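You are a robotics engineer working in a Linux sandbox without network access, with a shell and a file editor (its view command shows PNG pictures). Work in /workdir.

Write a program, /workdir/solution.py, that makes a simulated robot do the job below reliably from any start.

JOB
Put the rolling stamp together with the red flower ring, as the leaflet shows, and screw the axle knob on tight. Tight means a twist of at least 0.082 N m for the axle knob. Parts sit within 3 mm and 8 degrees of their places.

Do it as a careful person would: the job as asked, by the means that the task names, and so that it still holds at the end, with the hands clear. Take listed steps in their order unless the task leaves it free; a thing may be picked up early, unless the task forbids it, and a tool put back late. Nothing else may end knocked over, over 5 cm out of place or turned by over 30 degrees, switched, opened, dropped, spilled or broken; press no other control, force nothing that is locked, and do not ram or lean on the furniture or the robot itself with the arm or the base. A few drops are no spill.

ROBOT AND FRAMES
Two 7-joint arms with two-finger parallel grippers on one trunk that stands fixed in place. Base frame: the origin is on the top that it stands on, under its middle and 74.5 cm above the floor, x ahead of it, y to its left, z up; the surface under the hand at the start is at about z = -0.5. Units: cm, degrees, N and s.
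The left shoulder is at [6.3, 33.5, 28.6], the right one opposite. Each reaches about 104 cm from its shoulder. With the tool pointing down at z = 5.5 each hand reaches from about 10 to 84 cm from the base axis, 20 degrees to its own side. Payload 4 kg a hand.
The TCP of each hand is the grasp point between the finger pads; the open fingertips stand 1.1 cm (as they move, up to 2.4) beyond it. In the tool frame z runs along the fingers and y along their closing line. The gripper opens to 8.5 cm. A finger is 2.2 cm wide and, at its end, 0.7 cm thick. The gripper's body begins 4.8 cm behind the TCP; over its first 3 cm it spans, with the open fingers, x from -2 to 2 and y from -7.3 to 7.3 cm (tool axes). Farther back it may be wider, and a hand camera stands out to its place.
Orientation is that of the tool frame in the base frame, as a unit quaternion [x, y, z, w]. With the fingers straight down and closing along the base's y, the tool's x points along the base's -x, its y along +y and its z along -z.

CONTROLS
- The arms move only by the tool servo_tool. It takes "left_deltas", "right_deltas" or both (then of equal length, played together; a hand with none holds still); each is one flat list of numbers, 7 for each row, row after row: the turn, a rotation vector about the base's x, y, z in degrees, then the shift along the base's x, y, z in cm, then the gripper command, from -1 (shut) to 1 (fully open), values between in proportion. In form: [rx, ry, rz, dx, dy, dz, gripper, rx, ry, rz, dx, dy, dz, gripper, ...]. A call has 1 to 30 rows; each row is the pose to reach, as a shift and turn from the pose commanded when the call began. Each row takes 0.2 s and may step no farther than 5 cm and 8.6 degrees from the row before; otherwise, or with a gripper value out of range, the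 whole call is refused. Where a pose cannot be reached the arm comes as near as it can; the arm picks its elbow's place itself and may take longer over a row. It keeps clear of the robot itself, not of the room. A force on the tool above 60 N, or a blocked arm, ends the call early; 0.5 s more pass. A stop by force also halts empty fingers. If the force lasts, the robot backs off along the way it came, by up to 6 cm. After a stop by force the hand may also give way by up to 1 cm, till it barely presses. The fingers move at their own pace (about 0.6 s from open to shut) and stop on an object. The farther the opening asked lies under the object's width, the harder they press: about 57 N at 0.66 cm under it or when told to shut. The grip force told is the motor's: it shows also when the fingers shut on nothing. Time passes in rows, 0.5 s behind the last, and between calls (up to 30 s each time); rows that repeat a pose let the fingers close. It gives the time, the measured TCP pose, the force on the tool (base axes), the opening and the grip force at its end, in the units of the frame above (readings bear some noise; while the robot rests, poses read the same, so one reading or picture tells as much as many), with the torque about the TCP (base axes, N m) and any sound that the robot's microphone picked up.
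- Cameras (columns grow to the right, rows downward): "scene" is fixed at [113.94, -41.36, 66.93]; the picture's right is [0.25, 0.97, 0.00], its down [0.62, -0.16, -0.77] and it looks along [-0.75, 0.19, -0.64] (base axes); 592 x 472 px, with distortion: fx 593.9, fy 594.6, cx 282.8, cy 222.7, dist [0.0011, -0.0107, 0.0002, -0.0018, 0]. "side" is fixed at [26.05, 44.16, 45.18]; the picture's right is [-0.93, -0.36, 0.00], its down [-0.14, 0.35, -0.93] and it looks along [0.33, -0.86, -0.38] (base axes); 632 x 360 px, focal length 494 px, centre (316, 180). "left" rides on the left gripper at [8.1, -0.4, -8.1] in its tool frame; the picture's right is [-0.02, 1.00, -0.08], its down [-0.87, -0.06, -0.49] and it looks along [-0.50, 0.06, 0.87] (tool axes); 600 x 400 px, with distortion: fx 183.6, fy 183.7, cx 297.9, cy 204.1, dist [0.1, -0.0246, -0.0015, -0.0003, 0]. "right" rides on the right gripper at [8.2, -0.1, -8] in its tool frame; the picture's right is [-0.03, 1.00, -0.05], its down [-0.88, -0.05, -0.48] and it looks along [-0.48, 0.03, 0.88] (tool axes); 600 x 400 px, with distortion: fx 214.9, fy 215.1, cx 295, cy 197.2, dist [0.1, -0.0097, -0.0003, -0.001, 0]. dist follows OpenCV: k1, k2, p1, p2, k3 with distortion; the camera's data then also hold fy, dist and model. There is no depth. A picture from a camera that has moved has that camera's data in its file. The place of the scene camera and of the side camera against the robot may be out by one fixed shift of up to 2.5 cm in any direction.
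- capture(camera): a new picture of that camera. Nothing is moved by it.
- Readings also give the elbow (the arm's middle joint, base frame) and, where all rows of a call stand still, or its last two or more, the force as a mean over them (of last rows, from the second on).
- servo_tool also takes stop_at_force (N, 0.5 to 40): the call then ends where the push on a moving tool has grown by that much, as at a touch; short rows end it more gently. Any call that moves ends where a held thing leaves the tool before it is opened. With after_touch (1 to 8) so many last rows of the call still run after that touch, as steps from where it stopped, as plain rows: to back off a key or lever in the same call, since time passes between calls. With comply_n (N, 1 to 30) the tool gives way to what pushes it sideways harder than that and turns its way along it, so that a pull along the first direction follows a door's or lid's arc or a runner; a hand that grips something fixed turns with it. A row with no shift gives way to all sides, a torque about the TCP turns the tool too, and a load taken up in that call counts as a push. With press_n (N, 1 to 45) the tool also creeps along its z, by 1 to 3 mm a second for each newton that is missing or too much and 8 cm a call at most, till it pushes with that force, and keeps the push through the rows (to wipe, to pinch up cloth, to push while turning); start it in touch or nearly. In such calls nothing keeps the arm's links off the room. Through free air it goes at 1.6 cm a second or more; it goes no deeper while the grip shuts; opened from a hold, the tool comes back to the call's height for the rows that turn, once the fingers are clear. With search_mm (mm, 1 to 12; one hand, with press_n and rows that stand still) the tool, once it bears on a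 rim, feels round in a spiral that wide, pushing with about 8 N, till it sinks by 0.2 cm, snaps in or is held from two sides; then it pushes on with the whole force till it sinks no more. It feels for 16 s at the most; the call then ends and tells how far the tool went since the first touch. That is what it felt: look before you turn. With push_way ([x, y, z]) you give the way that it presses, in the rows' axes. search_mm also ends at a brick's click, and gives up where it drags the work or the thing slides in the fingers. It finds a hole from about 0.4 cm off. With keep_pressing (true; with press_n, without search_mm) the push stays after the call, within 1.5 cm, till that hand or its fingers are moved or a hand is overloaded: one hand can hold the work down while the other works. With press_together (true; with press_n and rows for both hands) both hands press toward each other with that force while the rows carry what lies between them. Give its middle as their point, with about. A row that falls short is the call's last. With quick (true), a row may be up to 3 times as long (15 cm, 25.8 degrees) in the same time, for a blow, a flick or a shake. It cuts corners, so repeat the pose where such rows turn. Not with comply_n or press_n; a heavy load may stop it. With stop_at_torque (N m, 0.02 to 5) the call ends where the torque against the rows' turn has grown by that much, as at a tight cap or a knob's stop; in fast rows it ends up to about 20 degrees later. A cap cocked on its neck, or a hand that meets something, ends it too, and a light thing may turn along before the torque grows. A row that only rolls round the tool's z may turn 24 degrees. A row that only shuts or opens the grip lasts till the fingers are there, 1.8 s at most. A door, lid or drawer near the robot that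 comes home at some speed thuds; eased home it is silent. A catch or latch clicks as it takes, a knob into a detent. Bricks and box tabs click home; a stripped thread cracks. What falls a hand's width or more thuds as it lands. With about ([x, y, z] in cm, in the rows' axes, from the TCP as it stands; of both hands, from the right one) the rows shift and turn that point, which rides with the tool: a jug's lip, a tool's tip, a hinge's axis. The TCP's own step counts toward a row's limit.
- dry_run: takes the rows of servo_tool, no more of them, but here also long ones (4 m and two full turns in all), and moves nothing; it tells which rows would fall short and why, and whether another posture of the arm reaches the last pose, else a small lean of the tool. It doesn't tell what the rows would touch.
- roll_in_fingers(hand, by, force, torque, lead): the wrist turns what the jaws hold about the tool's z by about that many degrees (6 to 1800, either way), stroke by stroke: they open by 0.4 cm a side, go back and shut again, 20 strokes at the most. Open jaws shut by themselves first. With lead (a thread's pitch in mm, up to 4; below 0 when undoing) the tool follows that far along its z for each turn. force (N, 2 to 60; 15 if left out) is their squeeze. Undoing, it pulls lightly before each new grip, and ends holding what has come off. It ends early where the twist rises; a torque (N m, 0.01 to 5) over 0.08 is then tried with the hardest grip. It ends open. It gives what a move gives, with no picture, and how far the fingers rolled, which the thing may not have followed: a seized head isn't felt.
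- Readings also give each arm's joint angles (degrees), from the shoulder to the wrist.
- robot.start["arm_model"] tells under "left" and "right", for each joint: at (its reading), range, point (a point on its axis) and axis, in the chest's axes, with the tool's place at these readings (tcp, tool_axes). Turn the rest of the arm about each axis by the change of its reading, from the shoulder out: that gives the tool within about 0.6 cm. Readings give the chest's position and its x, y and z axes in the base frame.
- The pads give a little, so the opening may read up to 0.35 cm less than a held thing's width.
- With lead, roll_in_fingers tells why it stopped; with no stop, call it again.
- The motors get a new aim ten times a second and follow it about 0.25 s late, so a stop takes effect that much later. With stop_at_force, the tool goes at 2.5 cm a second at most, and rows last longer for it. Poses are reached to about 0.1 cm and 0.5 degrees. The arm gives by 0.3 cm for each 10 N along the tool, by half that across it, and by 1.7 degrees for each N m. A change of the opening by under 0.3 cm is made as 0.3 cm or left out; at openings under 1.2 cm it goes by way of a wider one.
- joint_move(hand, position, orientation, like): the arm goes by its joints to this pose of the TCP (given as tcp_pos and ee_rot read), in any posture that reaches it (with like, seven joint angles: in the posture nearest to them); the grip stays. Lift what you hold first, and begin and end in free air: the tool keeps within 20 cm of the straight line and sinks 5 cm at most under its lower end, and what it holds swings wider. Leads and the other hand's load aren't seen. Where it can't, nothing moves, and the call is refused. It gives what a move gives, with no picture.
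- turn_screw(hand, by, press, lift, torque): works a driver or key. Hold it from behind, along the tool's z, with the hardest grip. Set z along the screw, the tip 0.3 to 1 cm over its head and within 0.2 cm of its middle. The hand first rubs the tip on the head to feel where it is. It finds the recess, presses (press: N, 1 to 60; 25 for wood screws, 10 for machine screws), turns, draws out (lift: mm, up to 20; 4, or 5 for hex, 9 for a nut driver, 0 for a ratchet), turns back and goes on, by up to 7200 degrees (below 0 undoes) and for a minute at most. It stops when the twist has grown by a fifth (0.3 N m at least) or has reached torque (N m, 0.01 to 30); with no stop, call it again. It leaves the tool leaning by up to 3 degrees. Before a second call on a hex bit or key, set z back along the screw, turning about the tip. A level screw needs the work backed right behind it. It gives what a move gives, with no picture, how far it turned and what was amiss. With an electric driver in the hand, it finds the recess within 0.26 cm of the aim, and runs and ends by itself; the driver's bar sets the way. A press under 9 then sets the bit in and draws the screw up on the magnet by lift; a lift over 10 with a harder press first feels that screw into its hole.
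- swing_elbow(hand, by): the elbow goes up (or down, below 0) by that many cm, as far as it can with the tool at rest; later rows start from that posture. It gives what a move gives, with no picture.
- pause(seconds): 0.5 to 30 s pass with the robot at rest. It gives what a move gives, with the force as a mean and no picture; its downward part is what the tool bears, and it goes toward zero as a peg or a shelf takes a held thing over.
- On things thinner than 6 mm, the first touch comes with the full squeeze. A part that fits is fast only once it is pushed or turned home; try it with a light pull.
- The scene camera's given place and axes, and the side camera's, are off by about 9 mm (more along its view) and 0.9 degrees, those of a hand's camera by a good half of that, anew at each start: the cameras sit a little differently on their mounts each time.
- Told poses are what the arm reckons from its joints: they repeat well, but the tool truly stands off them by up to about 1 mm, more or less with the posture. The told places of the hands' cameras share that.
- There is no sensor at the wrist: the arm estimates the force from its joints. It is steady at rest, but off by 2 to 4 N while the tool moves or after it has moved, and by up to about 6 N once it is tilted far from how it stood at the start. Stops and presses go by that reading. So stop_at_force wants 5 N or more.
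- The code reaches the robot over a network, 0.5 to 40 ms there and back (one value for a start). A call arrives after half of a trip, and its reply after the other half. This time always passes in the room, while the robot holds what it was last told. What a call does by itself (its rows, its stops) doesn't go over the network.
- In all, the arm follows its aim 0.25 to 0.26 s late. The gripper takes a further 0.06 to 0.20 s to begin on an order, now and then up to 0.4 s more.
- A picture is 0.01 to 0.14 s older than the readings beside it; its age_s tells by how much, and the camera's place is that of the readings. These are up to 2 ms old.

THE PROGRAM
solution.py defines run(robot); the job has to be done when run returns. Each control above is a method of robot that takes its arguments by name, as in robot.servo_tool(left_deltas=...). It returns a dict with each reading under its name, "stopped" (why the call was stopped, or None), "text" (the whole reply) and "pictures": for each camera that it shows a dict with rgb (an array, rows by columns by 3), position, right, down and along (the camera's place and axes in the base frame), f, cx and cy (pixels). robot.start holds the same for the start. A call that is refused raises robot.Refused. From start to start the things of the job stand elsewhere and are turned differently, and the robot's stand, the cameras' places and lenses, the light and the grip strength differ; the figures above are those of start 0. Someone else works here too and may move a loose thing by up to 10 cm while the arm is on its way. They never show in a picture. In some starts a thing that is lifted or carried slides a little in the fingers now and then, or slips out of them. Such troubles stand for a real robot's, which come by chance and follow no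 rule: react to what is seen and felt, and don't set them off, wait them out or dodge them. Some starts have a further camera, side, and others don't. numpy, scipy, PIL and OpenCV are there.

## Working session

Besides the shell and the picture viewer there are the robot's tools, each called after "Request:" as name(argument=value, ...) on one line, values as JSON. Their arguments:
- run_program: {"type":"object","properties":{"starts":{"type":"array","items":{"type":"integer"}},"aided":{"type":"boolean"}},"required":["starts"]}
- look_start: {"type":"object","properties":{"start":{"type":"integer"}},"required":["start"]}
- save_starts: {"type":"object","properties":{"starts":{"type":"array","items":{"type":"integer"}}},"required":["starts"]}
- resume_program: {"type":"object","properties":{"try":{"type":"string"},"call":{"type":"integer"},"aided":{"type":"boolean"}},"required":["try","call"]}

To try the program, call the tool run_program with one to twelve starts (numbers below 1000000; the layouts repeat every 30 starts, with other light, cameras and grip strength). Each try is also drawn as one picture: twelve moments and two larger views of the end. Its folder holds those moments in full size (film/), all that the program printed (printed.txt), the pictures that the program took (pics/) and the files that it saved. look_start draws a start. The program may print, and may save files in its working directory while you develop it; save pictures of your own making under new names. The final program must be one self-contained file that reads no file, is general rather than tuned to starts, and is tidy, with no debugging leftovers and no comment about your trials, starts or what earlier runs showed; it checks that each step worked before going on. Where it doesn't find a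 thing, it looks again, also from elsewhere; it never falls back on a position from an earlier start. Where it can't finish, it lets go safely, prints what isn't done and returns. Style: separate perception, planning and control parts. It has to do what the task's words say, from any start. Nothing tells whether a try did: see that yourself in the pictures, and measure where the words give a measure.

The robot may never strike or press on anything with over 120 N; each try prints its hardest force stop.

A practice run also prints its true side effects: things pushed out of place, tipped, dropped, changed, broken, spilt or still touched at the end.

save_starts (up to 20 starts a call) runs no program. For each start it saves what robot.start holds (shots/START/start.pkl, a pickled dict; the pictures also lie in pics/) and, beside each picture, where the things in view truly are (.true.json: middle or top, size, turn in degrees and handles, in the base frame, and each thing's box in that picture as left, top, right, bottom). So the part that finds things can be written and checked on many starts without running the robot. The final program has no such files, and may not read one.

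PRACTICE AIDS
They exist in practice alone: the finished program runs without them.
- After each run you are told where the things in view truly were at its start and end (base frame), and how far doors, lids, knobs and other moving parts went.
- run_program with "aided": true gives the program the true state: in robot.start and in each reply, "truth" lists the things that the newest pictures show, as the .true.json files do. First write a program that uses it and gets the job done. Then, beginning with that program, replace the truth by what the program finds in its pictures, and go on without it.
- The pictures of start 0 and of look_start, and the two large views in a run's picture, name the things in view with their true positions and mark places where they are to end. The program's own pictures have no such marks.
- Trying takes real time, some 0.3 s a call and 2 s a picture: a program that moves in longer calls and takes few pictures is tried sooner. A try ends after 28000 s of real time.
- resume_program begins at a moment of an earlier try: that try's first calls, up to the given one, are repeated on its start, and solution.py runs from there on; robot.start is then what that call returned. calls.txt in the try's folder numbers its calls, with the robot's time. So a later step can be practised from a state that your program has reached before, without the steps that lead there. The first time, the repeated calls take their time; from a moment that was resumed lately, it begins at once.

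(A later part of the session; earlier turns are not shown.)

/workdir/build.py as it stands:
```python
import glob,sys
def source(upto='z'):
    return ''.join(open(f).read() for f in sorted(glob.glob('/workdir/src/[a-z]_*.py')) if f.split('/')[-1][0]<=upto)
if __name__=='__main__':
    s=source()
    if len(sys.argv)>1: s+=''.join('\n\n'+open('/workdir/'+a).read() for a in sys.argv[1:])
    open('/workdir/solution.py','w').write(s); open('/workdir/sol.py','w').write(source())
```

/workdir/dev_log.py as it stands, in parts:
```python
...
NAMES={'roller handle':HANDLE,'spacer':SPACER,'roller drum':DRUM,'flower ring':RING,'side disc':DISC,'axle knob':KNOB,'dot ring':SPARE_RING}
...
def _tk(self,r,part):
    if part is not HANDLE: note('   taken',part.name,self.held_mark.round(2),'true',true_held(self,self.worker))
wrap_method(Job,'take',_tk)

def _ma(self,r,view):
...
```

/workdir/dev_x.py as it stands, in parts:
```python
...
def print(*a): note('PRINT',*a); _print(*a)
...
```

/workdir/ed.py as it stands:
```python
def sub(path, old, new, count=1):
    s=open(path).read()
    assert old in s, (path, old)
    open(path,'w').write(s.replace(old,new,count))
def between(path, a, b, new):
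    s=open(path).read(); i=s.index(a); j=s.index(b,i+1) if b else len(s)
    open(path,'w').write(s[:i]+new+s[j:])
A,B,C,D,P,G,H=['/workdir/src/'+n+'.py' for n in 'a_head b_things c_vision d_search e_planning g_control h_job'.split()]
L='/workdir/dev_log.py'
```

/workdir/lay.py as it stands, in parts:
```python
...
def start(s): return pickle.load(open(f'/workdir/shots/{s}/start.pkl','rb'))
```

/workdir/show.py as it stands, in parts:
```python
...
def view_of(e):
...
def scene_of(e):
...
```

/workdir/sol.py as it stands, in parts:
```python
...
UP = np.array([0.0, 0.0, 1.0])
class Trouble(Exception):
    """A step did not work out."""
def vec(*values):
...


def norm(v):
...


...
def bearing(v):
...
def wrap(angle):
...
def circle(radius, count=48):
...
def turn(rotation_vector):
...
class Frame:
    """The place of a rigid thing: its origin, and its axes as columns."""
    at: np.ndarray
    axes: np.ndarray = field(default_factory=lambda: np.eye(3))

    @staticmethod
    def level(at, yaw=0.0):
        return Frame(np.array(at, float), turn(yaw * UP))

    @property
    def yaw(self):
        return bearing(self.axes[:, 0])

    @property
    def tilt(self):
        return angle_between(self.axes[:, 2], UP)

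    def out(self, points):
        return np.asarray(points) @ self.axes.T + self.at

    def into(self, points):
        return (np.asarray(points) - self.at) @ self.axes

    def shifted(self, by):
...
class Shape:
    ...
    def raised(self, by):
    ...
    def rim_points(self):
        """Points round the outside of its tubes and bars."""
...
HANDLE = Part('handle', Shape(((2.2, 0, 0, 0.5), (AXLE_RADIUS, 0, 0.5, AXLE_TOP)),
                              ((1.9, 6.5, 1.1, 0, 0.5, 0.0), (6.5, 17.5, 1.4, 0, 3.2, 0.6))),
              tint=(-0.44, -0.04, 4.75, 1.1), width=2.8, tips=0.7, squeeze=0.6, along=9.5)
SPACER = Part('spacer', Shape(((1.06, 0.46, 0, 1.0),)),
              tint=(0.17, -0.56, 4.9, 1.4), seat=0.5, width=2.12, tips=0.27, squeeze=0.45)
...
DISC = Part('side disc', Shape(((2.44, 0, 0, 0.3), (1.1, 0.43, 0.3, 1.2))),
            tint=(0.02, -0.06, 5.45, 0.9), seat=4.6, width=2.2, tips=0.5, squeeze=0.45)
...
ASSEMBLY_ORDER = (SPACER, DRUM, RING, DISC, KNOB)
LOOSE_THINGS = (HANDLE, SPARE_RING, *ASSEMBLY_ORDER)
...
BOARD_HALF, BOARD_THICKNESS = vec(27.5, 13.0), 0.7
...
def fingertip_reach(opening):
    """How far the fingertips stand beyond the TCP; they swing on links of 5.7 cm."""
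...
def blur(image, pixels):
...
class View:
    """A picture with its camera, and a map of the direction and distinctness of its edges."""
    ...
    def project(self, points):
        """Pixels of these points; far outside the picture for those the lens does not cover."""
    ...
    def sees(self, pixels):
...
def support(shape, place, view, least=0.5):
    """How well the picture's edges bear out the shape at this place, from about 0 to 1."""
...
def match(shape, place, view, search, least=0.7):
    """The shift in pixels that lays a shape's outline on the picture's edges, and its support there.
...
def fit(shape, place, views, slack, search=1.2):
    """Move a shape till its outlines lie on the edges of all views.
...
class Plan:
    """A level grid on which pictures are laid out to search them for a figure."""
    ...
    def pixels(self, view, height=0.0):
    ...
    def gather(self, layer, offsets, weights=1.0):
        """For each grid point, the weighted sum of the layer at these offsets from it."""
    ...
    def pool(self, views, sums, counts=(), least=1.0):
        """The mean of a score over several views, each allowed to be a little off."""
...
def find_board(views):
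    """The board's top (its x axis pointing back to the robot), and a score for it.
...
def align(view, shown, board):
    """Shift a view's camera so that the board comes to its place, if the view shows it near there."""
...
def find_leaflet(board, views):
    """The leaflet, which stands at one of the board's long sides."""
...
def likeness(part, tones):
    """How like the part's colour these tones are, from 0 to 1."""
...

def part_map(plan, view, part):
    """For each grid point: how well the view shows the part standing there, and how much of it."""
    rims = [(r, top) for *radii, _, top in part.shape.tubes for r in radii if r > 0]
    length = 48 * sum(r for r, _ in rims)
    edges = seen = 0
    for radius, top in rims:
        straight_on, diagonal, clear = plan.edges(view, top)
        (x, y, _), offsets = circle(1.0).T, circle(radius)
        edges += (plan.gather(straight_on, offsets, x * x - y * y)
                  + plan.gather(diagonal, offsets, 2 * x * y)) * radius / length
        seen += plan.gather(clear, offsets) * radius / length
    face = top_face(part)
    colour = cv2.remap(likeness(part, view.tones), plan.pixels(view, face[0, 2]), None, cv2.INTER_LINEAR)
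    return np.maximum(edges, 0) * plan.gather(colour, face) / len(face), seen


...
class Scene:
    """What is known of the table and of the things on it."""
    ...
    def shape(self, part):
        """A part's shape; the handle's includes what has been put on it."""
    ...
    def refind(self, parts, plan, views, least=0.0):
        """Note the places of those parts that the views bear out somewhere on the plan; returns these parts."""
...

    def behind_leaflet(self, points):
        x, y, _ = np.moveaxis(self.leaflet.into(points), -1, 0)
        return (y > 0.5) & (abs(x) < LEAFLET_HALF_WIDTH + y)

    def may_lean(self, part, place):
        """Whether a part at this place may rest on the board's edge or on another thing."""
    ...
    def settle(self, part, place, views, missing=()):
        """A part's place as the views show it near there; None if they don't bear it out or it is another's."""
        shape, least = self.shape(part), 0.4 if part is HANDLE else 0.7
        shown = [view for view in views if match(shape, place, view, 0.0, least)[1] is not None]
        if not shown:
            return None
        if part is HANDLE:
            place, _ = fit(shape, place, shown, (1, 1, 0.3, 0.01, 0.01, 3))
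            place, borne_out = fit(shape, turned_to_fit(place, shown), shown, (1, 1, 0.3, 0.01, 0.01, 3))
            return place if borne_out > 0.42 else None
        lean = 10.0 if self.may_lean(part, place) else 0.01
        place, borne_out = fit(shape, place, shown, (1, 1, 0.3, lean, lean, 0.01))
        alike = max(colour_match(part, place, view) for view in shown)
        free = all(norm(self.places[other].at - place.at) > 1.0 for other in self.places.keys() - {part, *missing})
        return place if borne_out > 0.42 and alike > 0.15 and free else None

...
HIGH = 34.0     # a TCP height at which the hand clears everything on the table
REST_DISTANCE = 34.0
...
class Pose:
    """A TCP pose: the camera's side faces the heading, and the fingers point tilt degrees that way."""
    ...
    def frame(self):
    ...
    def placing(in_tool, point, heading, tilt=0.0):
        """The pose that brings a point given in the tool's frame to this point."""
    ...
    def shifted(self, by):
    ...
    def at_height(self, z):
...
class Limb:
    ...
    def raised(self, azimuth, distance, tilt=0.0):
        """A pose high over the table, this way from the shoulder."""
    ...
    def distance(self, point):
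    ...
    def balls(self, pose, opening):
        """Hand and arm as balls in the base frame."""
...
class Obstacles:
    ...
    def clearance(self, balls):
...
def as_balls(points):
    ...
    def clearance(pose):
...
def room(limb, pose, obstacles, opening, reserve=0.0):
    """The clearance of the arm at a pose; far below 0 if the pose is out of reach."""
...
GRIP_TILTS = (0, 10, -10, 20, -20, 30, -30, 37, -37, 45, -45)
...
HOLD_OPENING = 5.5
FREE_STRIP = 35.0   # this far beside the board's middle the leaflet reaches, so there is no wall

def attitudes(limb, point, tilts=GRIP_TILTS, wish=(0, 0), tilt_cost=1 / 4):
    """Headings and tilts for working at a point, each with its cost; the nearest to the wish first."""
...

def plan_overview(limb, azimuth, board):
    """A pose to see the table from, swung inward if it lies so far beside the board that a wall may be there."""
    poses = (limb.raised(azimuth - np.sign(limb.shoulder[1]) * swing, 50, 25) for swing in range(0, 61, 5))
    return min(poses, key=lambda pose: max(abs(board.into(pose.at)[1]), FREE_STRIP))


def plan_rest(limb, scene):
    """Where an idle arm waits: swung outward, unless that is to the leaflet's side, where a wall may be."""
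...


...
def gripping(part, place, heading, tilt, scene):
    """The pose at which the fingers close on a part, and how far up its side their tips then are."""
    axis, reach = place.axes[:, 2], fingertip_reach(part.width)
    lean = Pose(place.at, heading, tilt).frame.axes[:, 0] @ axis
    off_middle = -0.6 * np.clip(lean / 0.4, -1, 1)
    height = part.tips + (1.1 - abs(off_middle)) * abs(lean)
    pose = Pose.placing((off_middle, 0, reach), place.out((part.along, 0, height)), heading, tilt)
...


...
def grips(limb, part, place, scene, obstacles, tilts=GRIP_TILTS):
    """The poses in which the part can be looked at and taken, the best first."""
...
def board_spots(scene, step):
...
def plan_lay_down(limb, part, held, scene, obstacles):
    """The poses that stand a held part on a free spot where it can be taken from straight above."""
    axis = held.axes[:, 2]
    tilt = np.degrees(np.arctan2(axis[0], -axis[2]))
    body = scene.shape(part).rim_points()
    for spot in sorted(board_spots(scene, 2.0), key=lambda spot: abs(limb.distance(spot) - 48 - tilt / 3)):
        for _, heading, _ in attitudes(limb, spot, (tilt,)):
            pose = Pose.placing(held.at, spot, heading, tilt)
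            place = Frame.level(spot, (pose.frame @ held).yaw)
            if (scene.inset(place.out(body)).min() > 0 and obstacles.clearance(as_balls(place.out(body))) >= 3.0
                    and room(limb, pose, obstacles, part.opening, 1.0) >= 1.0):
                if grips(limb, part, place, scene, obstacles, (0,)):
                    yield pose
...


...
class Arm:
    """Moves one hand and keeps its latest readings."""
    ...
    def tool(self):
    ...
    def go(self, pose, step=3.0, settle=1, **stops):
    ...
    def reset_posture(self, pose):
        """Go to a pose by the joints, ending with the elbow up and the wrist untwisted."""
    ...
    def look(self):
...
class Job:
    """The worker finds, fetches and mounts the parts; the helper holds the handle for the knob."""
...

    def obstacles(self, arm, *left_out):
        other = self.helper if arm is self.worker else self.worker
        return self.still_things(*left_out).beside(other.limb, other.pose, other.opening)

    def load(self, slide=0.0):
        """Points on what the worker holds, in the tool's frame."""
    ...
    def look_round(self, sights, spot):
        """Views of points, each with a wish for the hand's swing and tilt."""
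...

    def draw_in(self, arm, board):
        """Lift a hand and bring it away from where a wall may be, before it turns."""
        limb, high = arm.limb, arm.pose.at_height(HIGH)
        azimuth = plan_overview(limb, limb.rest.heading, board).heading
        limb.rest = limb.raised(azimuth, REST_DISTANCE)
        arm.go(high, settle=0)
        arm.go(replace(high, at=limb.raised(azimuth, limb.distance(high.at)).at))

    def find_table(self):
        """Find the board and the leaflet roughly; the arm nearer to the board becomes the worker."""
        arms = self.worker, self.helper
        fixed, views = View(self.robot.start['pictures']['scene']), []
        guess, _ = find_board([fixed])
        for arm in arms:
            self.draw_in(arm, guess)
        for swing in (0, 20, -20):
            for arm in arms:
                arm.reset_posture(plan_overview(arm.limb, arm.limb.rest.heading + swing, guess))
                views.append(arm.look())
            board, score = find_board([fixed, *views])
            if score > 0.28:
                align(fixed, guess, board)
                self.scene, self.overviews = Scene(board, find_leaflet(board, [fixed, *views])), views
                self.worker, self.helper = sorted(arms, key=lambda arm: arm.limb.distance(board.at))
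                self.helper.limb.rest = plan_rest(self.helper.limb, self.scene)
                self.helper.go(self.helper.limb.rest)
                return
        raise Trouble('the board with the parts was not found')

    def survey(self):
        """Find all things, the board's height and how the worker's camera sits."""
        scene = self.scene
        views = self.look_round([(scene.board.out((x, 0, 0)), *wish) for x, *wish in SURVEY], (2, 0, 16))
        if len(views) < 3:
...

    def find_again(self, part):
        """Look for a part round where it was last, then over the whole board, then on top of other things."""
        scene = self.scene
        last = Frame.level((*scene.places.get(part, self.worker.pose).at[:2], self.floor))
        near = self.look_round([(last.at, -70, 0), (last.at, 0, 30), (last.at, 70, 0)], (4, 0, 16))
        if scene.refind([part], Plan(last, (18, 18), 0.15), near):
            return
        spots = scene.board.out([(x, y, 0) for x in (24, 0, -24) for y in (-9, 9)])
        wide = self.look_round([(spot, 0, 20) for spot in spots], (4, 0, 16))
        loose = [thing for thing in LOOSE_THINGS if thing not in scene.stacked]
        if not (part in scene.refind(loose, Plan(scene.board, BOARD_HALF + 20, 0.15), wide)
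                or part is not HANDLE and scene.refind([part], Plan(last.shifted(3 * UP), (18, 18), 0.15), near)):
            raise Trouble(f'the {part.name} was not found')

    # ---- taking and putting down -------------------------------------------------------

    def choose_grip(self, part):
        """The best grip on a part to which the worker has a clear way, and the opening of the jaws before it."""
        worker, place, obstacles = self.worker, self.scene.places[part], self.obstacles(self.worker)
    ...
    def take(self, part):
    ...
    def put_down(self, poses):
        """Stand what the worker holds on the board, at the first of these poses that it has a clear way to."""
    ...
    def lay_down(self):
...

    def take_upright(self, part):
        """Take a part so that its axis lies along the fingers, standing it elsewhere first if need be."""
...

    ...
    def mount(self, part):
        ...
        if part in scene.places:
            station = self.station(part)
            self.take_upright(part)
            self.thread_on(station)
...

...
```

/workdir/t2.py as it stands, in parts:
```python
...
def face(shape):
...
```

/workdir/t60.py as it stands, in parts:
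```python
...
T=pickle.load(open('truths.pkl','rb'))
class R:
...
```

```bash
cd /workdir && export OMP_NUM_THREADS=1 && cat > t62.py <<'E'
from t60 import *
import collections
C=collections.Counter(); worst={}
for n,g,sc,g2,sc2 in pickle.load(open('guess.pkl','rb')):
    st=pickle.load(open('shots/%d/start.pkl'%n,'rb')); g=Frame(*g); g2=Frame(*g2)
    b=T[n%30].get('project board')
    tb=Frame.level(b['centre'],b['yaw']) if b else g2
    arms=[Arm(R(st),s) for s in('left','right')]
    ps=[plan_overview(a.limb,a.limb.rest.heading,tb) for a in arms]
    for a,p in zip(arms,ps): C[round(abs(a.limb.rest.heading-p.heading))]+=1
    for M in (25,30,35,40):
      for k in (0,1):
        q=list(ps); a=arms[k]; q[k]=a.limb.raised(a.limb.rest.heading-np.sign(a.limb.shoulder[1])*M,50,25)
        B=[a.limb.balls(p,8.5) for a,p in zip(arms,q)]
        gap=(norm(B[0][:,None,:3]-B[1][:,:3])-B[0][:,3:]-B[1][:,3]).min()
        worst[M]=min(worst.get(M,99),gap)
print(sorted(C.items()),worst)
E
python t62.py
for d in runs/*; do f=$d/printed.txt; [ -f $f ] || continue; n=$(grep -cE 'left the tool|no longer in the fingers' $f); if [ $n -gt 0 ]; then echo -n "$(basename $d):$n:$(grep -c 'put together and' $f) "; fi; done; echo; ls runs | wc -l
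```

```text
[(0, 327), (5, 19), (10, 5), (15, 4), (25, 1), (30, 1), (35, 1)] {25: np.float64(-3.6223262167833603), 30: np.float64(-4.817519888848218), 35: np.float64(-4.744947384217227), 40: np.float64(-5.617250258215861)}
017_start9:1:0 026_start11:4:0 029_start16:1:1 030_start70:1:0 030_start75:1:1 030_start81:2:1 031_start70:1:1 031_start89:2:0 033_start101:1:1 033_start79:1:1 033_start89:3:1 033_start90:1:1 035_start106:2:1 035_start110:1:1 036_start127:1:1 039_start122:1:1 039_start137:1:1 039_start140:1:1 039_start141:1:1 040_start148:1:1 040_start150:1:1 040_start153:1:1 042_start101:1:0 042_start104:2:0 044_start101:2:0 045_start164:1:1 045_start165:2:1 045_start167:1:1 046_start201:1:1 046_start205:1:1 052_start334:1:1 052_start398:2:1 053_start214:1:1 054_start231:1:1 057_start384:3:1 063_start248:1:1 063_start251:2:1 063_start252:1:1 066_start255:2:1 070_start155:2:0 
315
```

```bash
cd /workdir && grep -nE 'PRINT|left the tool|taken|measure' runs/070_start155/trace.txt | cut -c1-220 | head -24
```

```text
33:   measure spacer (array([ 7.657e+01, -1.887e+01,  3.000e-02]), 0, array([-0.13, -0.07, -0.17]))
38:   taken spacer [ 0.4  -1.39] true (array([ 0.16, -0.04, -0.14]), 0)
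48:   measure spacer (array([4.485e+01, 6.700e-01, 3.000e-02]), 0, array([-0.15, -0.13, -0.17]))
53:   taken spacer [ 0.98 -1.2 ] true (array([ 0.2 ,  0.04, -0.17]), 0)
54:50 r t 123.7 ['look_from', 'travel'] [48.56, -3.11, 9.33] F [-0.7, 0.9, 1.3] T -0.04 el 60.3 w 1.68 0.0 stopped in row 3 (right hand): the held thing left the tool; the comma 
58:PRINT the right hand did not arrive (stopped in row 3 (right hand): the held thing left the tool; the commanded pose is now the measured one); trying again
70:PRINT the spacer is not on the axle; trying again
76:   measure spacer (array([4.511e+01, 8.000e-01, 3.000e-02]), 0, array([-0.09, -0.2 , -0.17]))
81:   taken spacer [ 0.14 -0.89] true (array([ 0.21, -0.01, -0.17]), 0)
82:72 r t 152.5 ['look_from', 'travel'] [52.99, -7.55, 12.36] F [-1.1, 3.6, 4.0] T -0.23 el 60.2 w 1.68 0.1 stopped in row 5 (right hand): the held thing left the tool; the comma 
84:PRINT the right hand did not arrive (stopped in row 5 (right hand): the held thing left the tool; the commanded pose is now the measured one); trying again
109:PRINT the spacer was not found; trying again
134:PRINT the spacer was not found; trying again
159:PRINT the spacer was not found; trying again
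184:PRINT the spacer was not found; trying again
209:PRINT the spacer was not found. Not done: putting on the spacer, putting on the drum, putting on the flower ring, putting on the side disc, putting on the axle knob, screwing the axle knob tight.
```

```bash
cd /workdir && export OMP_NUM_THREADS=1 && cp -r src src_070 && python - <<'E'
from ed import *
between(P,'def plan_overview(','def plan_rest(','''def plan_overview(limb, other, board, swing=0.0):
    """A pose to see the table from; where a wall may be, it is swung inward as far as the other arm allows."""
    side, beside = np.sign(limb.shoulder[1]), other.raised(other.rest.heading + swing, 50, 25)
    poses = (limb.raised(limb.rest.heading + swing - side * inward, 50, 25) for inward in range(0, 46, 5))
    return min(poses, key=lambda pose: (-min(side * (pose.at - beside.at)[1], HANDS_APART),
                                        max(abs(board.into(pose.at)[1]), FREE_STRIP)))


''')
sub(P,'''FREE_STRIP = 35.0 ''','''HANDS_APART = 28.0
FREE_STRIP = 35.0 ''')
between(H,'    def draw_in(','    def survey(','''    def draw_in(self, arm, board):
        """Lift a hand and bring it away from where a wall may be, before it turns."""
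        limb, high = arm.limb, arm.pose.at_height(HIGH)
        azimuth = plan_overview(limb, self.other(arm).limb, board).heading
        limb.rest = limb.raised(azimuth, REST_DISTANCE)
        arm.go(high, settle=0)
        arm.go(replace(high, at=limb.raised(azimuth, limb.distance(high.at)).at))

    def find_table(self):
        """Find the board and the leaflet roughly; the arm nearer to the board becomes the worker."""
        arms = self.worker, self.helper
        fixed, views = View(self.robot.start['pictures']['scene']), []
        guess, _ = find_board([fixed])
        for arm in arms:
            self.draw_in(arm, guess)
        for swing in (0, 20, -20):
            try:
                for arm in arms:
                    arm.reset_posture(plan_overview(arm.limb, self.other(arm).limb, guess, swing))
                    views.append(arm.look())
            except Trouble:
                continue
            board, score = find_board([fixed, *views])
            if score > 0.28:
                align(fixed, guess, board)
                self.scene, self.overviews = Scene(board, find_leaflet(board, [fixed, *views])), views
                self.worker, self.helper = sorted(arms, key=lambda arm: arm.limb.distance(board.at))
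                self.helper.limb.rest = plan_rest(self.helper.limb, self.scene)
                self.helper.go(self.helper.limb.rest)
                return
        raise Trouble('the board with the parts was not found')

''')
sub(H,'''    def obstacles(self, arm, *left_out):
        other = self.helper if arm is self.worker else self.worker
''','''    def other(self, arm):
        return self.helper if arm is self.worker else self.worker

    def obstacles(self, arm, *left_out):
        other = self.other(arm)
''')
E
python build.py dev_log.py; cat > t62.py <<'E'
from t60 import *
import collections
C=collections.Counter(); worst=99; ws=[]
for n,g,sc,g2,sc2 in pickle.load(open('guess.pkl','rb')):
    st=pickle.load(open('shots/%d/start.pkl'%n,'rb')); g=Frame(*g); g2=Frame(*g2)
    b=T[n%30].get('project board')
    tb=Frame.level(b['centre'],b['yaw']) if b else g2
    for name,bd in (('true',tb),('guess',g),('l',Frame.level((50,90,0),180)),('r',Frame.level((50,-90,0),180)),('f',Frame.level((115,0,0),90))):
        arms=[Arm(R(st),s) for s in('left','right')]; h0=[a.limb.rest.heading for a in arms]
        for a,o in (arms,arms[::-1]): a.limb.rest=a.limb.raised(plan_overview(a.limb,o.limb,bd).heading,REST_DISTANCE)
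        ps=[plan_overview(a.limb,o.limb,bd) for a,o in (arms,arms[::-1])]
        B=[a.limb.balls(p,8.5) for a,p in zip(arms,ps)]
        gap=(norm(B[0][:,None,:3]-B[1][:,:3])-B[0][:,3:]-B[1][:,3]).min(); ws.append((round(gap,1),n,name))
        if name=='true':
            for h,p in zip(h0,ps):
                C[round(abs(h-p.heading))]+=1
                if abs(tb.into(p.at)[1])>35.01: print(n,'outside',tb.into(p.at)[1])
print(sorted(C.items())); print(sorted(ws)[:12]); print(sorted(w for w in ws if w[2] in('true','guess'))[:8])
E
python t62.py
```

```text
[(0, 327), (5, 19), (10, 5), (15, 4), (25, 1), (30, 1), (35, 1)]
[(np.float64(5.5), 8, 'r'), (np.float64(5.5), 30, 'r'), (np.float64(5.6), 94, 'l'), (np.float64(5.6), 128, 'r'), (np.float64(5.6), 340, 'r'), (np.float64(5.6), 390, 'r'), (np.float64(5.6), 420, 'r'), (np.float64(5.6), 500, 'r'), (np.float64(5.6), 590, 'r'), (np.float64(5.7), 26, 'l'), (np.float64(5.7), 110, 'r'), (np.float64(5.7), 111, 'r')]
[(np.float64(8.4), 106, 'guess'), (np.float64(8.4), 106, 'true'), (np.float64(16.4), 16, 'guess'), (np.float64(16.4), 16, 'true'), (np.float64(17.1), 338, 'guess'), (np.float64(17.8), 31, 'guess'), (np.float64(17.8), 31, 'true'), (np.float64(18.0), 532, 'guess')]
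```

```bash
cd /workdir && cat dev_drop.py; echo ------; cat show.py; cat tr.sh
```

```text
_follow=Arm.follow; DROPPED=set(); RNG=[None]
def _drop(self,poses,settle=1,**k):
    j=JOB[0]; poses=list(poses)
    if RNG[0] is None: RNG[0]=np.random.default_rng(int(abs(self.robot.start['pictures']['scene']['rgb'].astype(int).sum()))%100000)
    names=[f.name for f in traceback.extract_stack()]
    if self is j.worker and j.part and j.part is not HANDLE and j.part not in DROPPED and 'thread_on' in names and 'travel' in names and ('look_down_axle' not in names or RNG[0].random()<0.65):
        DROPPED.add(j.part); chunk=(poses+[poses[-1]]*3)[:30]; k0=int(RNG[0].integers(1 if len(poses)>1 else 0,min(len(poses),27)))
        rows=[[*turn_vector(f.axes@self.aim.axes.T),*(f.at-self.aim.at),np.clip((self.opening if i<k0 else j.part.width+0.5)/WIDE_OPEN*2-1,-1,1)] for i,f in enumerate(p.frame for p in chunk)][:k0+4]
        self._call('servo_tool',**{f'{self.side}_deltas':np.ravel(rows).tolist()}); self.pose=chunk[len(rows)-1]; self.aim=self.pose.frame; self.opening=j.part.width+0.5
        self._call('pause',seconds=3); r=self.robot.r.capture(camera='scene'); self.robot.n+=1
        t=[t for t in r['truth'] if NAMES.get(t['name']) is j.part]
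        print('DROP',j.part.name,'z %.0f'%chunk[k0+1].at[2],t and (t[0]['tilt'],round(t[0]['foot_top_z'][0]-j.floor,1)))
        raise Trouble('x')
    return _follow(self,poses,settle,**k)
Arm.follow=_drop
Job.tighten_knob=lambda self: print('END')
_print2=print; _said=set()
def print(*a):
    s=' '.join(map(str,a))
    if s.startswith('x;') or s in _said or s.endswith('not on the axle; trying again'): note('PRINT',s)
    else: _print2(s)
    _said.add(s)
------
import sys
from dbg import *
PN={p.name:p for p in NAMES.values()}
def load(run): return sum((pickle.load(open(f,'rb')) for f in sorted(glob.glob(f'/workdir/runs/{run}/log*.pkl'))),[])
def view_of(e):
    m=Mount(); m.error=e['mount']; return mkview(e,m)
def scene_of(e):
    sc=Scene(Frame(*e['board']),Frame(*e['leaflet'])); sc.places={PN[n]:Frame(*f) for n,f in e['places'].items()}; sc.stacked={PN[n]:(e['stacked'][n] if isinstance(e['stacked'],dict) else PN[n].seat) for n in e['stacked']}; return sc
def annotate(e,k=1.5):
    v=view_of(e); im=np.asarray(e['pic']['rgb'],np.uint8)[...,::-1].copy(); im=(255*(im/255.)**0.8).astype(np.uint8); im=cv2.resize(im,None,fx=k,fy=k,interpolation=cv2.INTER_CUBIC)
    if e['board']:
        sc=scene_of(e); B=[(sc.shape(p),f) for p,f in sc.places.items()]
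        if e['part']: B.append((PN[e['part']].shape,v.tool@Frame(*e['held'])))
        for sh,f in B:
            p,_=Outline.of(sh,f,v).seen(f,v)
            for q in ((p+0.5)*k-0.5)[::2]: cv2.circle(im,(int(q[0]*4),int(q[1]*4)),3,(0,255,0),-1,cv2.LINE_AA,2)
    return im
if __name__=='__main__':
    L=load(sys.argv[1]); a,b=int(sys.argv[2]),int(sys.argv[3]); E=[e for e in L if a<=e['n']<=b]
    cols=2 if len(E)<=4 else 3
    mont([annotate(e) for e in E],'v/a.png',cols,900 if cols==2 else 660,[f"{e['n']} {e['stack'][-2:]}" for e in E])
# usage: tr.sh run pattern before after
grep -m1 -B$3 -A$4 "$2" runs/$1/trace.txt | sed 's/stopped in row/stop/; s/the force on the tool changed[^[]*/force /; s/np.float64//; s/array//g; s/ T [-0-9.]* el [0-9.]*//; s/ t [0-9.]* / /' | tr -d "'" | cut -c1-170
```

```bash
cd /workdir && export OMP_NUM_THREADS=1 && python - <<'E'
from ed import *
sub(A,'''    def out(self, points):
        return np.asarray(points) @ self.axes.T + self.at
''','''    @property
    def fallen(self):
        return self.tilt > 60

    def out(self, points):
        return np.asarray(points) @ self.axes.T + self.at
''')
# perception
sub(D,'''def part_map(plan, view, part):''','''def colour_map(plan, view, part, height):
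    return cv2.remap(likeness(part, view.tones), plan.pixels(view, height), None, cv2.INTER_LINEAR)


def part_map(plan, view, part):''')
sub(D,'''    colour = cv2.remap(likeness(part, view.tones), plan.pixels(view, face[0, 2]), None, cv2.INTER_LINEAR)
    return np.maximum(edges, 0) * plan.gather(colour, face) / len(face), seen
''','''    return np.maximum(edges, 0) * plan.gather(colour_map(plan, view, part, face[0, 2]), face) / len(face), seen


def patch_map(plan, view, part):
    """For each grid point: how well the view shows a patch of the part's colour and size, and if it sees it."""
    radius = part.shape.radius
    colour, seen = colour_map(plan, view, part, radius), view.sees(plan.pixels(view, radius)).astype(np.float32)
    return seen * (blur(colour, radius / 2 / plan.cell) - blur(colour, 1.5 * radius / plan.cell)), seen


def on_its_side(shape, foot, views):
    """The place in which the views best show a shape lying on its side over this point."""
    span = 90 if len(shape.tubes) == 1 else 180
    lying = Frame(vec(-shape.height / 2, 0, shape.radius), turn((0, 90, 0)))
    places = [Frame.level(foot, bearing(foot) + yaw) @ lying for yaw in range(-span, span, 10)]
    return max(places, key=lambda place: sum(match(shape, place, view, 0.8)[1] or 0 for view in views))
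''')
sub(D,'''    def behind_leaflet(self, points):''','''    def find_fallen(self, part, plan, views):
        """Note the place of a part that lies on its side on the plan; tells whether the views show it so."""
        score = plan.pool(views, *zip(*(patch_map(plan, view, part) for view in views)), least=0.5)
        score[self.behind_leaflet(plan.points)] = 0
        for _ in range(4):
            foot = plan.points.reshape(-1, 3)[score.argmax()]
            place = self.settle(part, on_its_side(part.shape, foot, views), views)
            if place:
                self.places[part] = place
                return True
            score[norm(plan.points - foot) < 1 + part.shape.radius] = 0
        return False

    def behind_leaflet(self, points):''')
sub(D,'''        lean = 10.0 if self.may_lean(part, place) else 0.01
        place, borne_out = fit(shape, place, shown, (1, 1, 0.3, lean, lean, 0.01))
''','''        lean = 10.0 if place.fallen or self.may_lean(part, place) else 0.01
        place, borne_out = fit(shape, place, shown, (1, 1, 0.3, lean, lean, lean if place.fallen else 0.01))
''')
# planning
sub(P,'''    axis, reach = place.axes[:, 2], fingertip_reach(part.width)
''','''    axis, reach = place.axes[:, 2], fingertip_reach(part.width)
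    if place.fallen:
        return Pose.placing((reach - 0.5) * UP, place.out(0.55 * part.shape.height * UP), heading, tilt), part.tips
''')
sub(P,'''    if part is not HANDLE:
        return [(*option, part.along) for option in attitudes(limb, place.at, tilts)]
''','''    if place.fallen:    # tilting the hand ahead then stands it up
        heading = limb.azimuth(place.at) + wrap(bearing(place.axes[:, 2]) - limb.azimuth(place.at))
        return [(tilt / 10, heading, tilt, part.along) for tilt in (-20, -10, 0, 10, 20)]
    if part is not HANDLE:
        return [(*option, part.along) for option in attitudes(limb, place.at, tilts)]
''')
sub(P,'''    """The poses that stand a held part on a free spot where it can be taken from straight above."""
    axis = held.axes[:, 2]
    tilt = np.degrees(np.arctan2(axis[0], -axis[2]))
''','''    """The poses that stand a held part on a free spot where it can be taken from straight above.

    Where the hand cannot tilt that far, the part is set on the edge of its foot and tips upright by itself.
    """
    axis = held.axes[:, 2]
    tilt = np.clip(np.degrees(np.arctan2(axis[0], -axis[2])), min(GRIP_TILTS), max(GRIP_TILTS))
''')
sub(P,'''            pose = Pose.placing(held.at, spot, heading, tilt)
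            place = Frame.level(spot, (pose.frame @ held).yaw)
''','''            pose = Pose.placing(held.at, spot, heading, tilt)
            pose = pose.shifted((spot - (pose.frame @ held).out(body))[:, 2].max() * UP)
            place = Frame.level(spot, (pose.frame @ held).yaw)
''')
# job
between(H,'    def find_again(','    # ---- taking and putting down','''    def find_again(self, part):
        """Look for a part round where it was last, over the whole board, on top of other things, and on its side."""
        scene = self.scene
        last = Frame.level((*scene.places.get(part, self.worker.pose).at[:2], self.floor))
        around, whole = Plan(last, (18, 18), 0.15), Plan(scene.board, BOARD_HALF + 20, 0.15)
        near = self.look_round([(last.at, -70, 0), (last.at, 0, 30), (last.at, 70, 0)], (4, 0, 16))
        if scene.refind([part], around, near):
            return
        spots = scene.board.out([(x, y, 0) for x in (24, 0, -24) for y in (-9, 9)])
        wide = self.look_round([(spot, 0, 20) for spot in spots], (4, 0, 16))
        if part in scene.refind([thing for thing in LOOSE_THINGS if thing not in scene.stacked], whole, wide):
            return
        if part is HANDLE or not (scene.refind([part], Plan(last.shifted(3 * UP), (18, 18), 0.15), near)
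                                  or near and scene.find_fallen(part, around, near)
                                  or wide and scene.find_fallen(part, whole, wide)):
            raise Trouble(f'the {part.name} was not found')

''')
sub(H,'''    def take_upright(self, part):''','''    def make_room(self, part):
        """If one other part keeps the fingers from this one, stand it elsewhere."""
        scene, worker = self.scene, self.worker
        for thing in (part, HANDLE, *ASSEMBLY_ORDER):
            if grips(worker.limb, part, scene.places[part], scene, self.obstacles(worker, part, thing)):
                if thing is not part:
                    self.take(thing)
                    self.lay_down()
                return

    def take_upright(self, part):''')
sub(H,'''            station = self.station(part)
            self.take_upright(part)''','''            self.make_room(part)
            station = self.station(part)
            self.take_upright(part)''')
E
python build.py dev_log.py; cat > t63.py <<'E'
from show import *
import time
L=load('070_start155')
E=[e for e in L if 'find_again' in e['stack'] and e['n']>72]
print([(e['n']) for e in E[:9]], E[0]['truth'].get('spacer'))
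for name,es in (('near',E[:3]),('wide',E[3:9])):
    sc=scene_of(es[0]); vs=[view_of(e) for e in es]; t=time.time()
    plan=Plan(Frame.level((53,-7.5,sc.board.at[2])),(18,18),0.15) if name=='near' else Plan(sc.board,BOARD_HALF+20,0.15)
    r=sc.find_fallen(SPACER,plan,vs); p=sc.places.get(SPACER)
    print(name,r,time.time()-t,p and (p.out(0.5*UP),p.tilt,bearing(p.axes[:,2])))
ims=[]
for e in E[:9]:
    v=view_of(e); c=v.project(vec(50,-2.3,1.1)).astype(int); im=np.asarray(e['pic']['rgb'],np.uint8)[...,::-1]
    if 40<c[0]<560 and 40<c[1]<360: ims.append(cv2.resize(im[c[1]-40:c[1]+40,c[0]-40:c[0]+40],None,fx=3.5,fy=3.5,interpolation=cv2.INTER_CUBIC))
cv2.imwrite('v/a.png',np.hstack(ims))
E
python t63.py
```

```text
[77, 79, 81, 84, 86, 88, 90, 92, 94] {'name': 'spacer', 'centre': [50.0, -2.3, 1.2], 'size': [2.2, 2.1, 1.0], 'yaw': 139.0, 'tilt': 90, 'foot_top_z': [-0.1, 2.6]}
near True 0.25400543212890625 (array([49.84999826, -2.25402212,  1.0238011 ]), np.float64(86.94439609892962), np.float64(48.08034941694495))
wide False 0.5049772262573242 None
```

View /workdir/v/a.png

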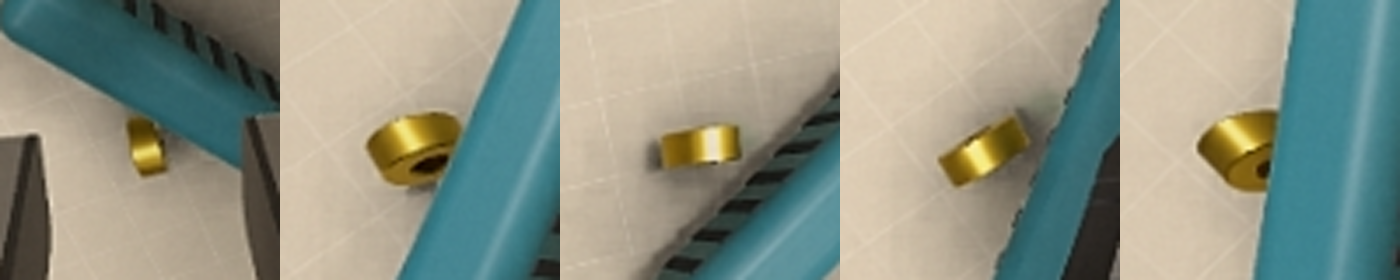

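```bash
cd /workdir && export OMP_NUM_THREADS=1 && cat > dev_side.py <<'E'
_survey=Job.survey
def _tip(self,part):
    global grips
    sc,w=self.scene,self.worker; g0=grips
    def spots(tilt,part,held):
        obs=self.obstacles(w)
        for spot in sorted(board_spots(sc,2.0),key=lambda s: abs(w.limb.distance(s)-48-tilt/3)):
            if obs.clearance(as_balls(spot+circle(part.shape.radius,12)))<2.0: continue
            for _,h,_ in attitudes(w.limb,spot,(tilt,)):
                p=Pose.placing(held.at,spot,h,tilt); p=p.shifted((spot-(p.frame@held).out(part.shape.rim_points()))[:,2].max()*UP)
                if room(w.limb,p,obs,part.opening,1.0)>=0.3: yield p; break
    for t in (-37,-30):
        if g0(w.limb,part,sc.places[part],sc,self.obstacles(w,part),(t,)): break
    else: return print('cannot tip',part.name)
    grips=lambda l,p,pl,s,o,tilts=None: g0(l,p,pl,s,o,(t,))
    try: self.take(part)
    finally: grips=g0
    self.put_down(spots(50,part,self.held))
    self.robot.pause(seconds=2); r=self.robot.r.capture(camera='scene'); self.robot.n+=1
    print('TIPPED',part.name,[(x['centre'],x['tilt']) for x in r['truth'] if NAMES.get(x['name']) is part])
_mount=Job.mount; DONE=set()
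def _mount2(self,part):
    if part not in DONE and part is not DISC:
        DONE.add(part); self.station(part); _tip(self,part)
    _mount(self,part)
    print('ON',part.name,[t['tilt'] for n,t in TR.items() if NAMES.get(n) is part])
Job.mount=_mount2
E
python build.py dev_log.py dev_side.py
```

```text
(no output)
```

Request:
run_program(starts=[0,3,73,4], aided=true)

```text
start 0: the program ran to its end; ended at 864 s after 546 calls; force stops 0; side effects: none; picture: runs/072_start0/film.png
truly, at the start (base frame, cm): roller handle middle [52.4, -22.5, 3.5], turned 109.0 degrees; spacer middle [66.9, -46.3, 0.7], turned 84.0 degrees; roller drum middle [34.6, -14.4, 1.7], turned -53.0 degrees; flower ring middle [42.9, -33.2, 1.5], turned -170.0 degrees; side disc middle [25.9, -19.9, 0.8], turned 165.0 degrees; axle knob middle [67.2, -32.6, 0.8], turned -97.0 degrees; rolling stamp leaflet middle [33.9, -54.2, 12.7], turned 137.0 degrees; dot ring middle [57.4, -48.9, 1.5], turned 130.0 degrees; project board middle [51.9, -31.4, -0.2], turned 130.0 degrees
truly, at the end (base frame, cm): roller handle middle [52.5, -22.5, 3.5], turned 111.0 degrees; spacer middle [55.3, -29.7, 1.2], turned 173.0 degrees; roller drum middle [67.1, -47.0, 2.5], turned -118.0 degrees; flower ring middle [42.9, -33.2, 1.5], turned -170.0 degrees; side disc middle [26.0, -19.9, 0.8], turned 165.0 degrees; axle knob middle [67.3, -32.6, 0.8], turned -97.0 degrees; rolling stamp leaflet middle [33.9, -54.2, 12.7], turned 137.0 degrees; dot ring middle [57.5, -48.9, 1.5], turned 130.0 degrees; project board middle [51.9, -31.4, -0.2], turned 130.0 degrees
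TIPPED spacer [([67.9, -48.6, 1.2], 90)]
the spacer does not go on; trying again
the spacer does not go on; trying again
the right hand did not arrive (stopped in row 8 (right hand): the held thing left the tool; the commanded pose is now the measured one); trying again
the spacer is not on the axle; trying again
ON spacer [0]
TIPPED drum [([67.1, -47.0, 2.5], 97)]
the drum was not found; trying again
the drum was not found; trying again
the drum was not found; trying again
the drum was not found; trying again
the drum was not found; trying again
the drum was not found; trying again
the drum was not found; trying again
the drum was not found. Not done: putting on the drum, putting on the flower ring, putting on the side disc, putting on the axle knob, screwing the axle knob tight.
calls 546 pics 134 clock 863.7 real 1133

start 3: the program ran to its end; ended at 282 s after 159 calls; force stops 0; side effects: none; picture: runs/072_start3/film.png
truly, at the start (base frame, cm): roller handle middle [40.8, 49.2, 3.2], turned -108.0 degrees; spacer middle [52.5, 39.4, 0.4], turned 163.0 degrees; roller drum middle [53.2, 59.1, 1.4], turned 58.0 degrees; flower ring middle [16.4, 38.3, 1.2], turned -14.0 degrees; side disc middle [28.0, 31.7, 0.5], turned 61.0 degrees; axle knob middle [19.2, 45.8, 0.5], turned 59.0 degrees; project board middle [42.4, 47.7, -0.5], turned -151.0 degrees; dot ring middle [60.7, 49.7, 1.2], turned -151.0 degrees; rolling stamp leaflet middle [63.0, 23.2, 12.4], turned -147.0 degrees
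truly, at the end (base frame, cm): roller handle middle [40.8, 49.2, 3.2], turned -108.0 degrees; spacer middle [67.2, 52.3, 0.9], turned 29.0 degrees; roller drum middle [53.2, 59.1, 1.4], turned 58.0 degrees; flower ring middle [16.4, 38.3, 1.2], turned -14.0 degrees; side disc middle [28.0, 31.7, 0.5], turned 61.0 degrees; axle knob middle [19.2, 45.8, 0.5], turned 59.0 degrees; project board middle [42.4, 47.7, -0.5], turned -151.0 degrees; dot ring middle [60.7, 49.7, 1.2], turned -151.0 degrees
TIPPED spacer [([67.2, 52.3, 0.9], 90)]
the fingers did not get hold of the spacer; trying again
the fingers did not get hold of the spacer; trying again
the fingers did not get hold of the spacer; trying again
the fingers did not get hold of the spacer; trying again
the fingers did not get hold of the spacer; trying again
the fingers did not get hold of the spacer; trying again
the fingers did not get hold of the spacer; trying again
the fingers did not get hold of the spacer. Not done: putting on the spacer, putting on the drum, putting on the flower ring, putting on the side disc, putting on the axle knob, screwing the axle knob tight.
calls 159 pics 45 clock 281.9 real 337

start 73: the program ran to its end; ended at 267 s after 151 calls; force stops 0; side effects: none; picture: runs/072_start73/film.png
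truly, at the start (base frame, cm): roller handle middle [25.4, 51.2, 3.9], turned -147.0 degrees; spacer middle [60.8, 63.4, 1.0], turned -123.0 degrees; roller drum middle [32.5, 41.1, 2.1], turned -97.0 degrees; flower ring middle [43.1, 34.8, 1.9], turned -48.0 degrees; side disc middle [22.3, 40.2, 1.1], turned 91.0 degrees; axle knob middle [32.3, 29.9, 1.2], turned -4.0 degrees; project board middle [40.3, 46.0, 0.2], turned -153.0 degrees; dot ring middle [58.6, 47.6, 1.9], turned -153.0 degrees; rolling stamp leaflet middle [55.5, 15.4, 13.1], turned -150.0 degrees
truly, at the end (base frame, cm): roller handle middle [45.5, 51.4, 3.9], turned -117.0 degrees; spacer middle [65.6, 50.2, 1.6], turned -154.0 degrees; roller drum middle [32.5, 41.1, 2.1], turned -97.0 degrees; flower ring middle [43.1, 34.8, 1.9], turned -48.0 degrees; side disc middle [22.3, 40.2, 1.1], turned 91.0 degrees; axle knob middle [32.3, 29.9, 1.2], turned -4.0 degrees; project board middle [40.3, 46.0, 0.2], turned -153.0 degrees; dot ring middle [58.6, 47.6, 1.9], turned -153.0 degrees; rolling stamp leaflet middle [55.5, 15.4, 13.1], turned -150.0 degrees
TIPPED spacer [([65.6, 50.2, 1.6], 90)]
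the fingers did not get hold of the spacer; trying again
the fingers did not get hold of the spacer; trying again
the fingers did not get hold of the spacer; trying again
the fingers did not get hold of the spacer; trying again
the fingers did not get hold of the spacer; trying again
the fingers did not get hold of the spacer; trying again
the fingers did not get hold of the spacer; trying again
the fingers did not get hold of the spacer. Not done: putting on the spacer, putting on the drum, putting on the flower ring, putting on the side disc, putting on the axle knob, screwing the axle knob tight.
calls 151 pics 38 clock 266.5 real 327

start 4: the program ran to its end; ended at 354 s after 181 calls; force stops 0; side effects: none; picture: runs/072_start4/film.png
truly, at the start (base frame, cm): roller handle middle [48.3, 15.3, 3.5], turned -176.0 degrees; spacer middle [53.3, 23.3, 0.6], turned 145.0 degrees; roller drum middle [21.9, 28.4, 1.7], turned 31.0 degrees; flower ring middle [68.6, 26.9, 1.4], turned -12.0 degrees; side disc middle [25.9, 12.1, 0.7], turned 44.0 degrees; axle knob middle [23.1, 16.9, 0.8], turned -38.0 degrees; rolling stamp leaflet middle [51.7, -4.0, 12.7], turned -174.0 degrees; project board middle [44.6, 24.8, -0.2], turned -169.0 degrees; dot ring middle [62.6, 21.3, 1.4], turned -169.0 degrees
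truly, at the end (base frame, cm): roller handle middle [48.3, 15.3, 3.5], turned -176.0 degrees; spacer middle [55.0, 24.0, 1.2], turned 10.0 degrees; roller drum middle [21.9, 28.4, 1.7], turned 31.0 degrees; flower ring middle [68.6, 26.9, 1.4], turned -12.0 degrees; side disc middle [25.9, 12.1, 0.7], turned 44.0 degrees; axle knob middle [23.1, 16.9, 0.8], turned -38.0 degrees; rolling stamp leaflet middle [51.7, -4.0, 12.7], turned -174.0 degrees; project board middle [44.6, 24.8, -0.2], turned -169.0 degrees
TIPPED spacer [([66.7, 32.9, 1.2], 90)]
the spacer has slid in the fingers; trying again
the spacer has slid in the fingers; trying again
the spacer has slid in the fingers; trying again
the left hand did not arrive (stopped in row 10 (left hand): the held thing left the tool; the commanded pose is now the measured one); trying again
the spacer is not on the axle; trying again
the spacer is out of reach; trying again
the spacer was not found; trying again
the fingers did not get hold of the spacer. Not done: putting on the spacer, putting on the drum, putting on the flower ring, putting on the side disc, putting on the axle knob, screwing the axle knob tight.
calls 181 pics 60 clock 354.3 real 426
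```

```bash
cd /workdir && export OMP_NUM_THREADS=1 && cat > t64.py <<'E'
from show import *
TN={p:n for n,p in NAMES.items()}
def pairs(L):
    for a,b in zip(L,L[1:]):
        if a['stack'][-2:]==['locate','look_from'] and b['stack'][-2:]==['locate','look_from'] and view_of(a).tool.at[2]>view_of(b).tool.at[2]+2: yield a,b
def both(part,place,vs,floor):
    foot=vec(*place.out(part.shape.height/2*UP)[:2],floor)
    out=[]
    for g in (Frame.level(foot),on_its_side(part.shape,foot,vs)):
        shown=[v for v in vs if match(part.shape,g,v,0.0,0.7)[1] is not None]
        if not shown: out.append(None); continue
        l=10 if g.fallen else 0.01
        p,b=fit(part.shape,g,shown,(1,1,0.3,l,l,l)); out.append((p,[round(float(support(part.shape,p,v)),2) for v in shown]))
    return out
if __name__=='__main__':
  for run in sys.argv[1:]:
    L=load(run); k=0
    for a,b in pairs(L):
        sc=scene_of(b); vs=[view_of(a),view_of(b)]
        part=min(sc.places,key=lambda p:norm((sc.places[p].out((p.along,0,0))-vs[1].tool.at)[:2]))
        if part is HANDLE: continue
        t=a['truth'].get(TN[part]); k+=1
        if k>6: break
        o=both(part,sc.places[part],vs,sc.board.at[2])
        print(run,a['n'],part.name,t and t['tilt'],*[x and (x[1],round(float(norm(x[0].out(part.shape.height/2*UP)-t['centre'])),2),round(x[0].tilt)) for x in o])
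E
python t64.py 072_start0 072_start3 072_start73 072_start4 070_start151 070_start246 070_start265
```

```text
072_start0 30 spacer 0 ([0.9, 0.75], 0.06, 0) ([0.46, 0.42], 0.22, 86)
072_start0 45 spacer 90 ([0.4, 0.49], 0.24, 0) ([0.7, 0.77], 0.13, 90)
072_start0 49 spacer 90 ([0.44, 0.46], 0.12, 0) ([0.69, 0.75], 0.15, 88)
072_start0 170 spacer 90 ([0.48, 0.43], 0.12, 0) ([0.62, 0.72], 0.13, 91)
072_start0 291 spacer 90 ([0.49, 0.42], 0.08, 0) ([0.63, 0.76], 0.12, 89)
072_start0 301 spacer 90 ([0.55, 0.47], 0.05, 0) ([0.71, 0.68], 0.13, 91)
072_start3 30 spacer 0 ([0.76, 0.13], 0.53, 0) ([0.36, 0.15], 0.82, 92)
072_start3 41 spacer 0 ([0.77, 0.8], 0.05, 0) ([0.46, 0.48], 0.2, 95)
072_start3 56 spacer 90 ([0.48, 0.43], 1.53, 0) ([0.65, 0.55], 0.06, 89)
072_start3 66 spacer 90 ([0.51, 0.49], 1.48, 0) ([0.69, 0.59], 0.06, 90)
072_start3 76 spacer 90 ([0.47, 0.5], 1.37, 0) ([0.72, 0.64], 0.08, 90)
072_start3 86 spacer 90 ([0.54, 0.47], 0.79, 0) ([0.71, 0.67], 0.08, 89)
072_start73 42 spacer 0 ([0.9, 0.79], 0.07, 0) ([0.69, 0.34], 1.31, 101)
072_start73 57 spacer 90 ([0.47, 0.53], 1.46, 0) ([0.65, 0.53], 0.1, 87)
072_start73 61 spacer 90 ([0.49, 0.55], 1.51, 0) ([0.7, 0.55], 0.16, 89)
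072_start73 71 spacer 90 ([0.5, 0.58], 1.34, 0) ([0.69, 0.55], 0.11, 89)
072_start73 81 spacer 90 ([0.47, 0.59], 1.3, 0) ([0.68, 0.6], 0.17, 90)
072_start73 92 spacer 90 ([0.49, 0.55], 1.43, 0) ([0.67, 0.55], 0.2, 89)
072_start4 30 spacer 0 ([0.86, 0.72], 0.07, 0) ([0.47, 0.5], 0.27, 95)
072_start4 46 spacer 90 ([0.62, 0.46], 0.83, 0) ([0.68, 0.79], 0.07, 92)
072_start4 50 spacer 90 ([0.62, 0.52], 0.28, 0) ([0.66, 0.73], 0.06, 90)
072_start4 65 spacer 90 ([0.62, 0.48], 0.18, 0) ([0.67, 0.74], 0.05, 90)
072_start4 81 spacer 90 ([0.58, 0.48], 0.28, 0) ([0.71, 0.71], 0.09, 90)
072_start4 96 spacer 90 ([0.58, 0.47], 0.28, 0) ([0.7, 0.71], 0.06, 90)
070_start151 42 spacer 23 ([0.76, 0.59], 0.27, 0) ([0.3, 0.14], 0.57, 86)
070_start151 46 spacer 23 ([0.73, 0.57], 0.24, 0) ([-0.02, 0.44], 1.11, 90)
070_start151 50 spacer 23 ([0.77, 0.49], 0.37, 0) ([0.32, 0.27], 1.2, 87)
070_start151 63 spacer 0 ([0.94, 0.82], 0.1, 0) ([-0.09, 0.31], 0.53, 90)
070_start151 88 drum 0 ([0.78, 0.73], 0.09, 0) ([0.1, 0.28], 1.56, 95)
070_start151 102 drum 0 ([0.58, 0.69], 0.1, 0) ([0.16, 0.35], 0.84, 93)
070_start246 46 spacer 0 ([0.97, 0.79], 0.13, 0) ([0.28, 0.3], 1.72, 86)
070_start246 71 drum 0 ([0.63, 0.6], 0.07, 0) ([0.25, 0.32], 0.16, 94)
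070_start246 84 drum 0 ([0.76, 0.66], 0.12, 0) ([0.2, 0.26], 1.24, 94)
070_start246 109 flower ring 0 ([0.97, 0.82], 0.02, 0) ([0.12, 0.32], 1.53, 91)
070_start246 141 side disc 0 ([0.93, 0.65], 0.1, 0) ([0.11, 0.36], 2.2, 92)
070_start246 166 axle knob 0 ([0.69, 0.69], 0.12, 0) ([0.07, 0.35], 1.48, 91)
070_start265 42 spacer 0 ([0.97, 0.71], 0.0, 0) ([0.13, 0.49], 0.11, 87)
070_start265 67 drum 0 ([0.85, 0.71], 0.12, 0) ([0.11, 0.37], 0.92, 94)
070_start265 92 flower ring 0 ([0.97, 0.83], 0.07, 0) ([0.15, 0.31], 0.85, 89)
070_start265 121 side disc 0 ([0.92, 0.65], 0.06, 0) ([0.16, 0.02], 1.41, 89)
070_start265 134 side disc 0 ([0.93, 0.64], 0.08, 0) ([0.07, 0.44], 3.2, 94)
070_start265 159 axle knob 0 ([0.78, 0.65], 0.13, 0) ([0.21, 0.4], 1.5, 88)
```

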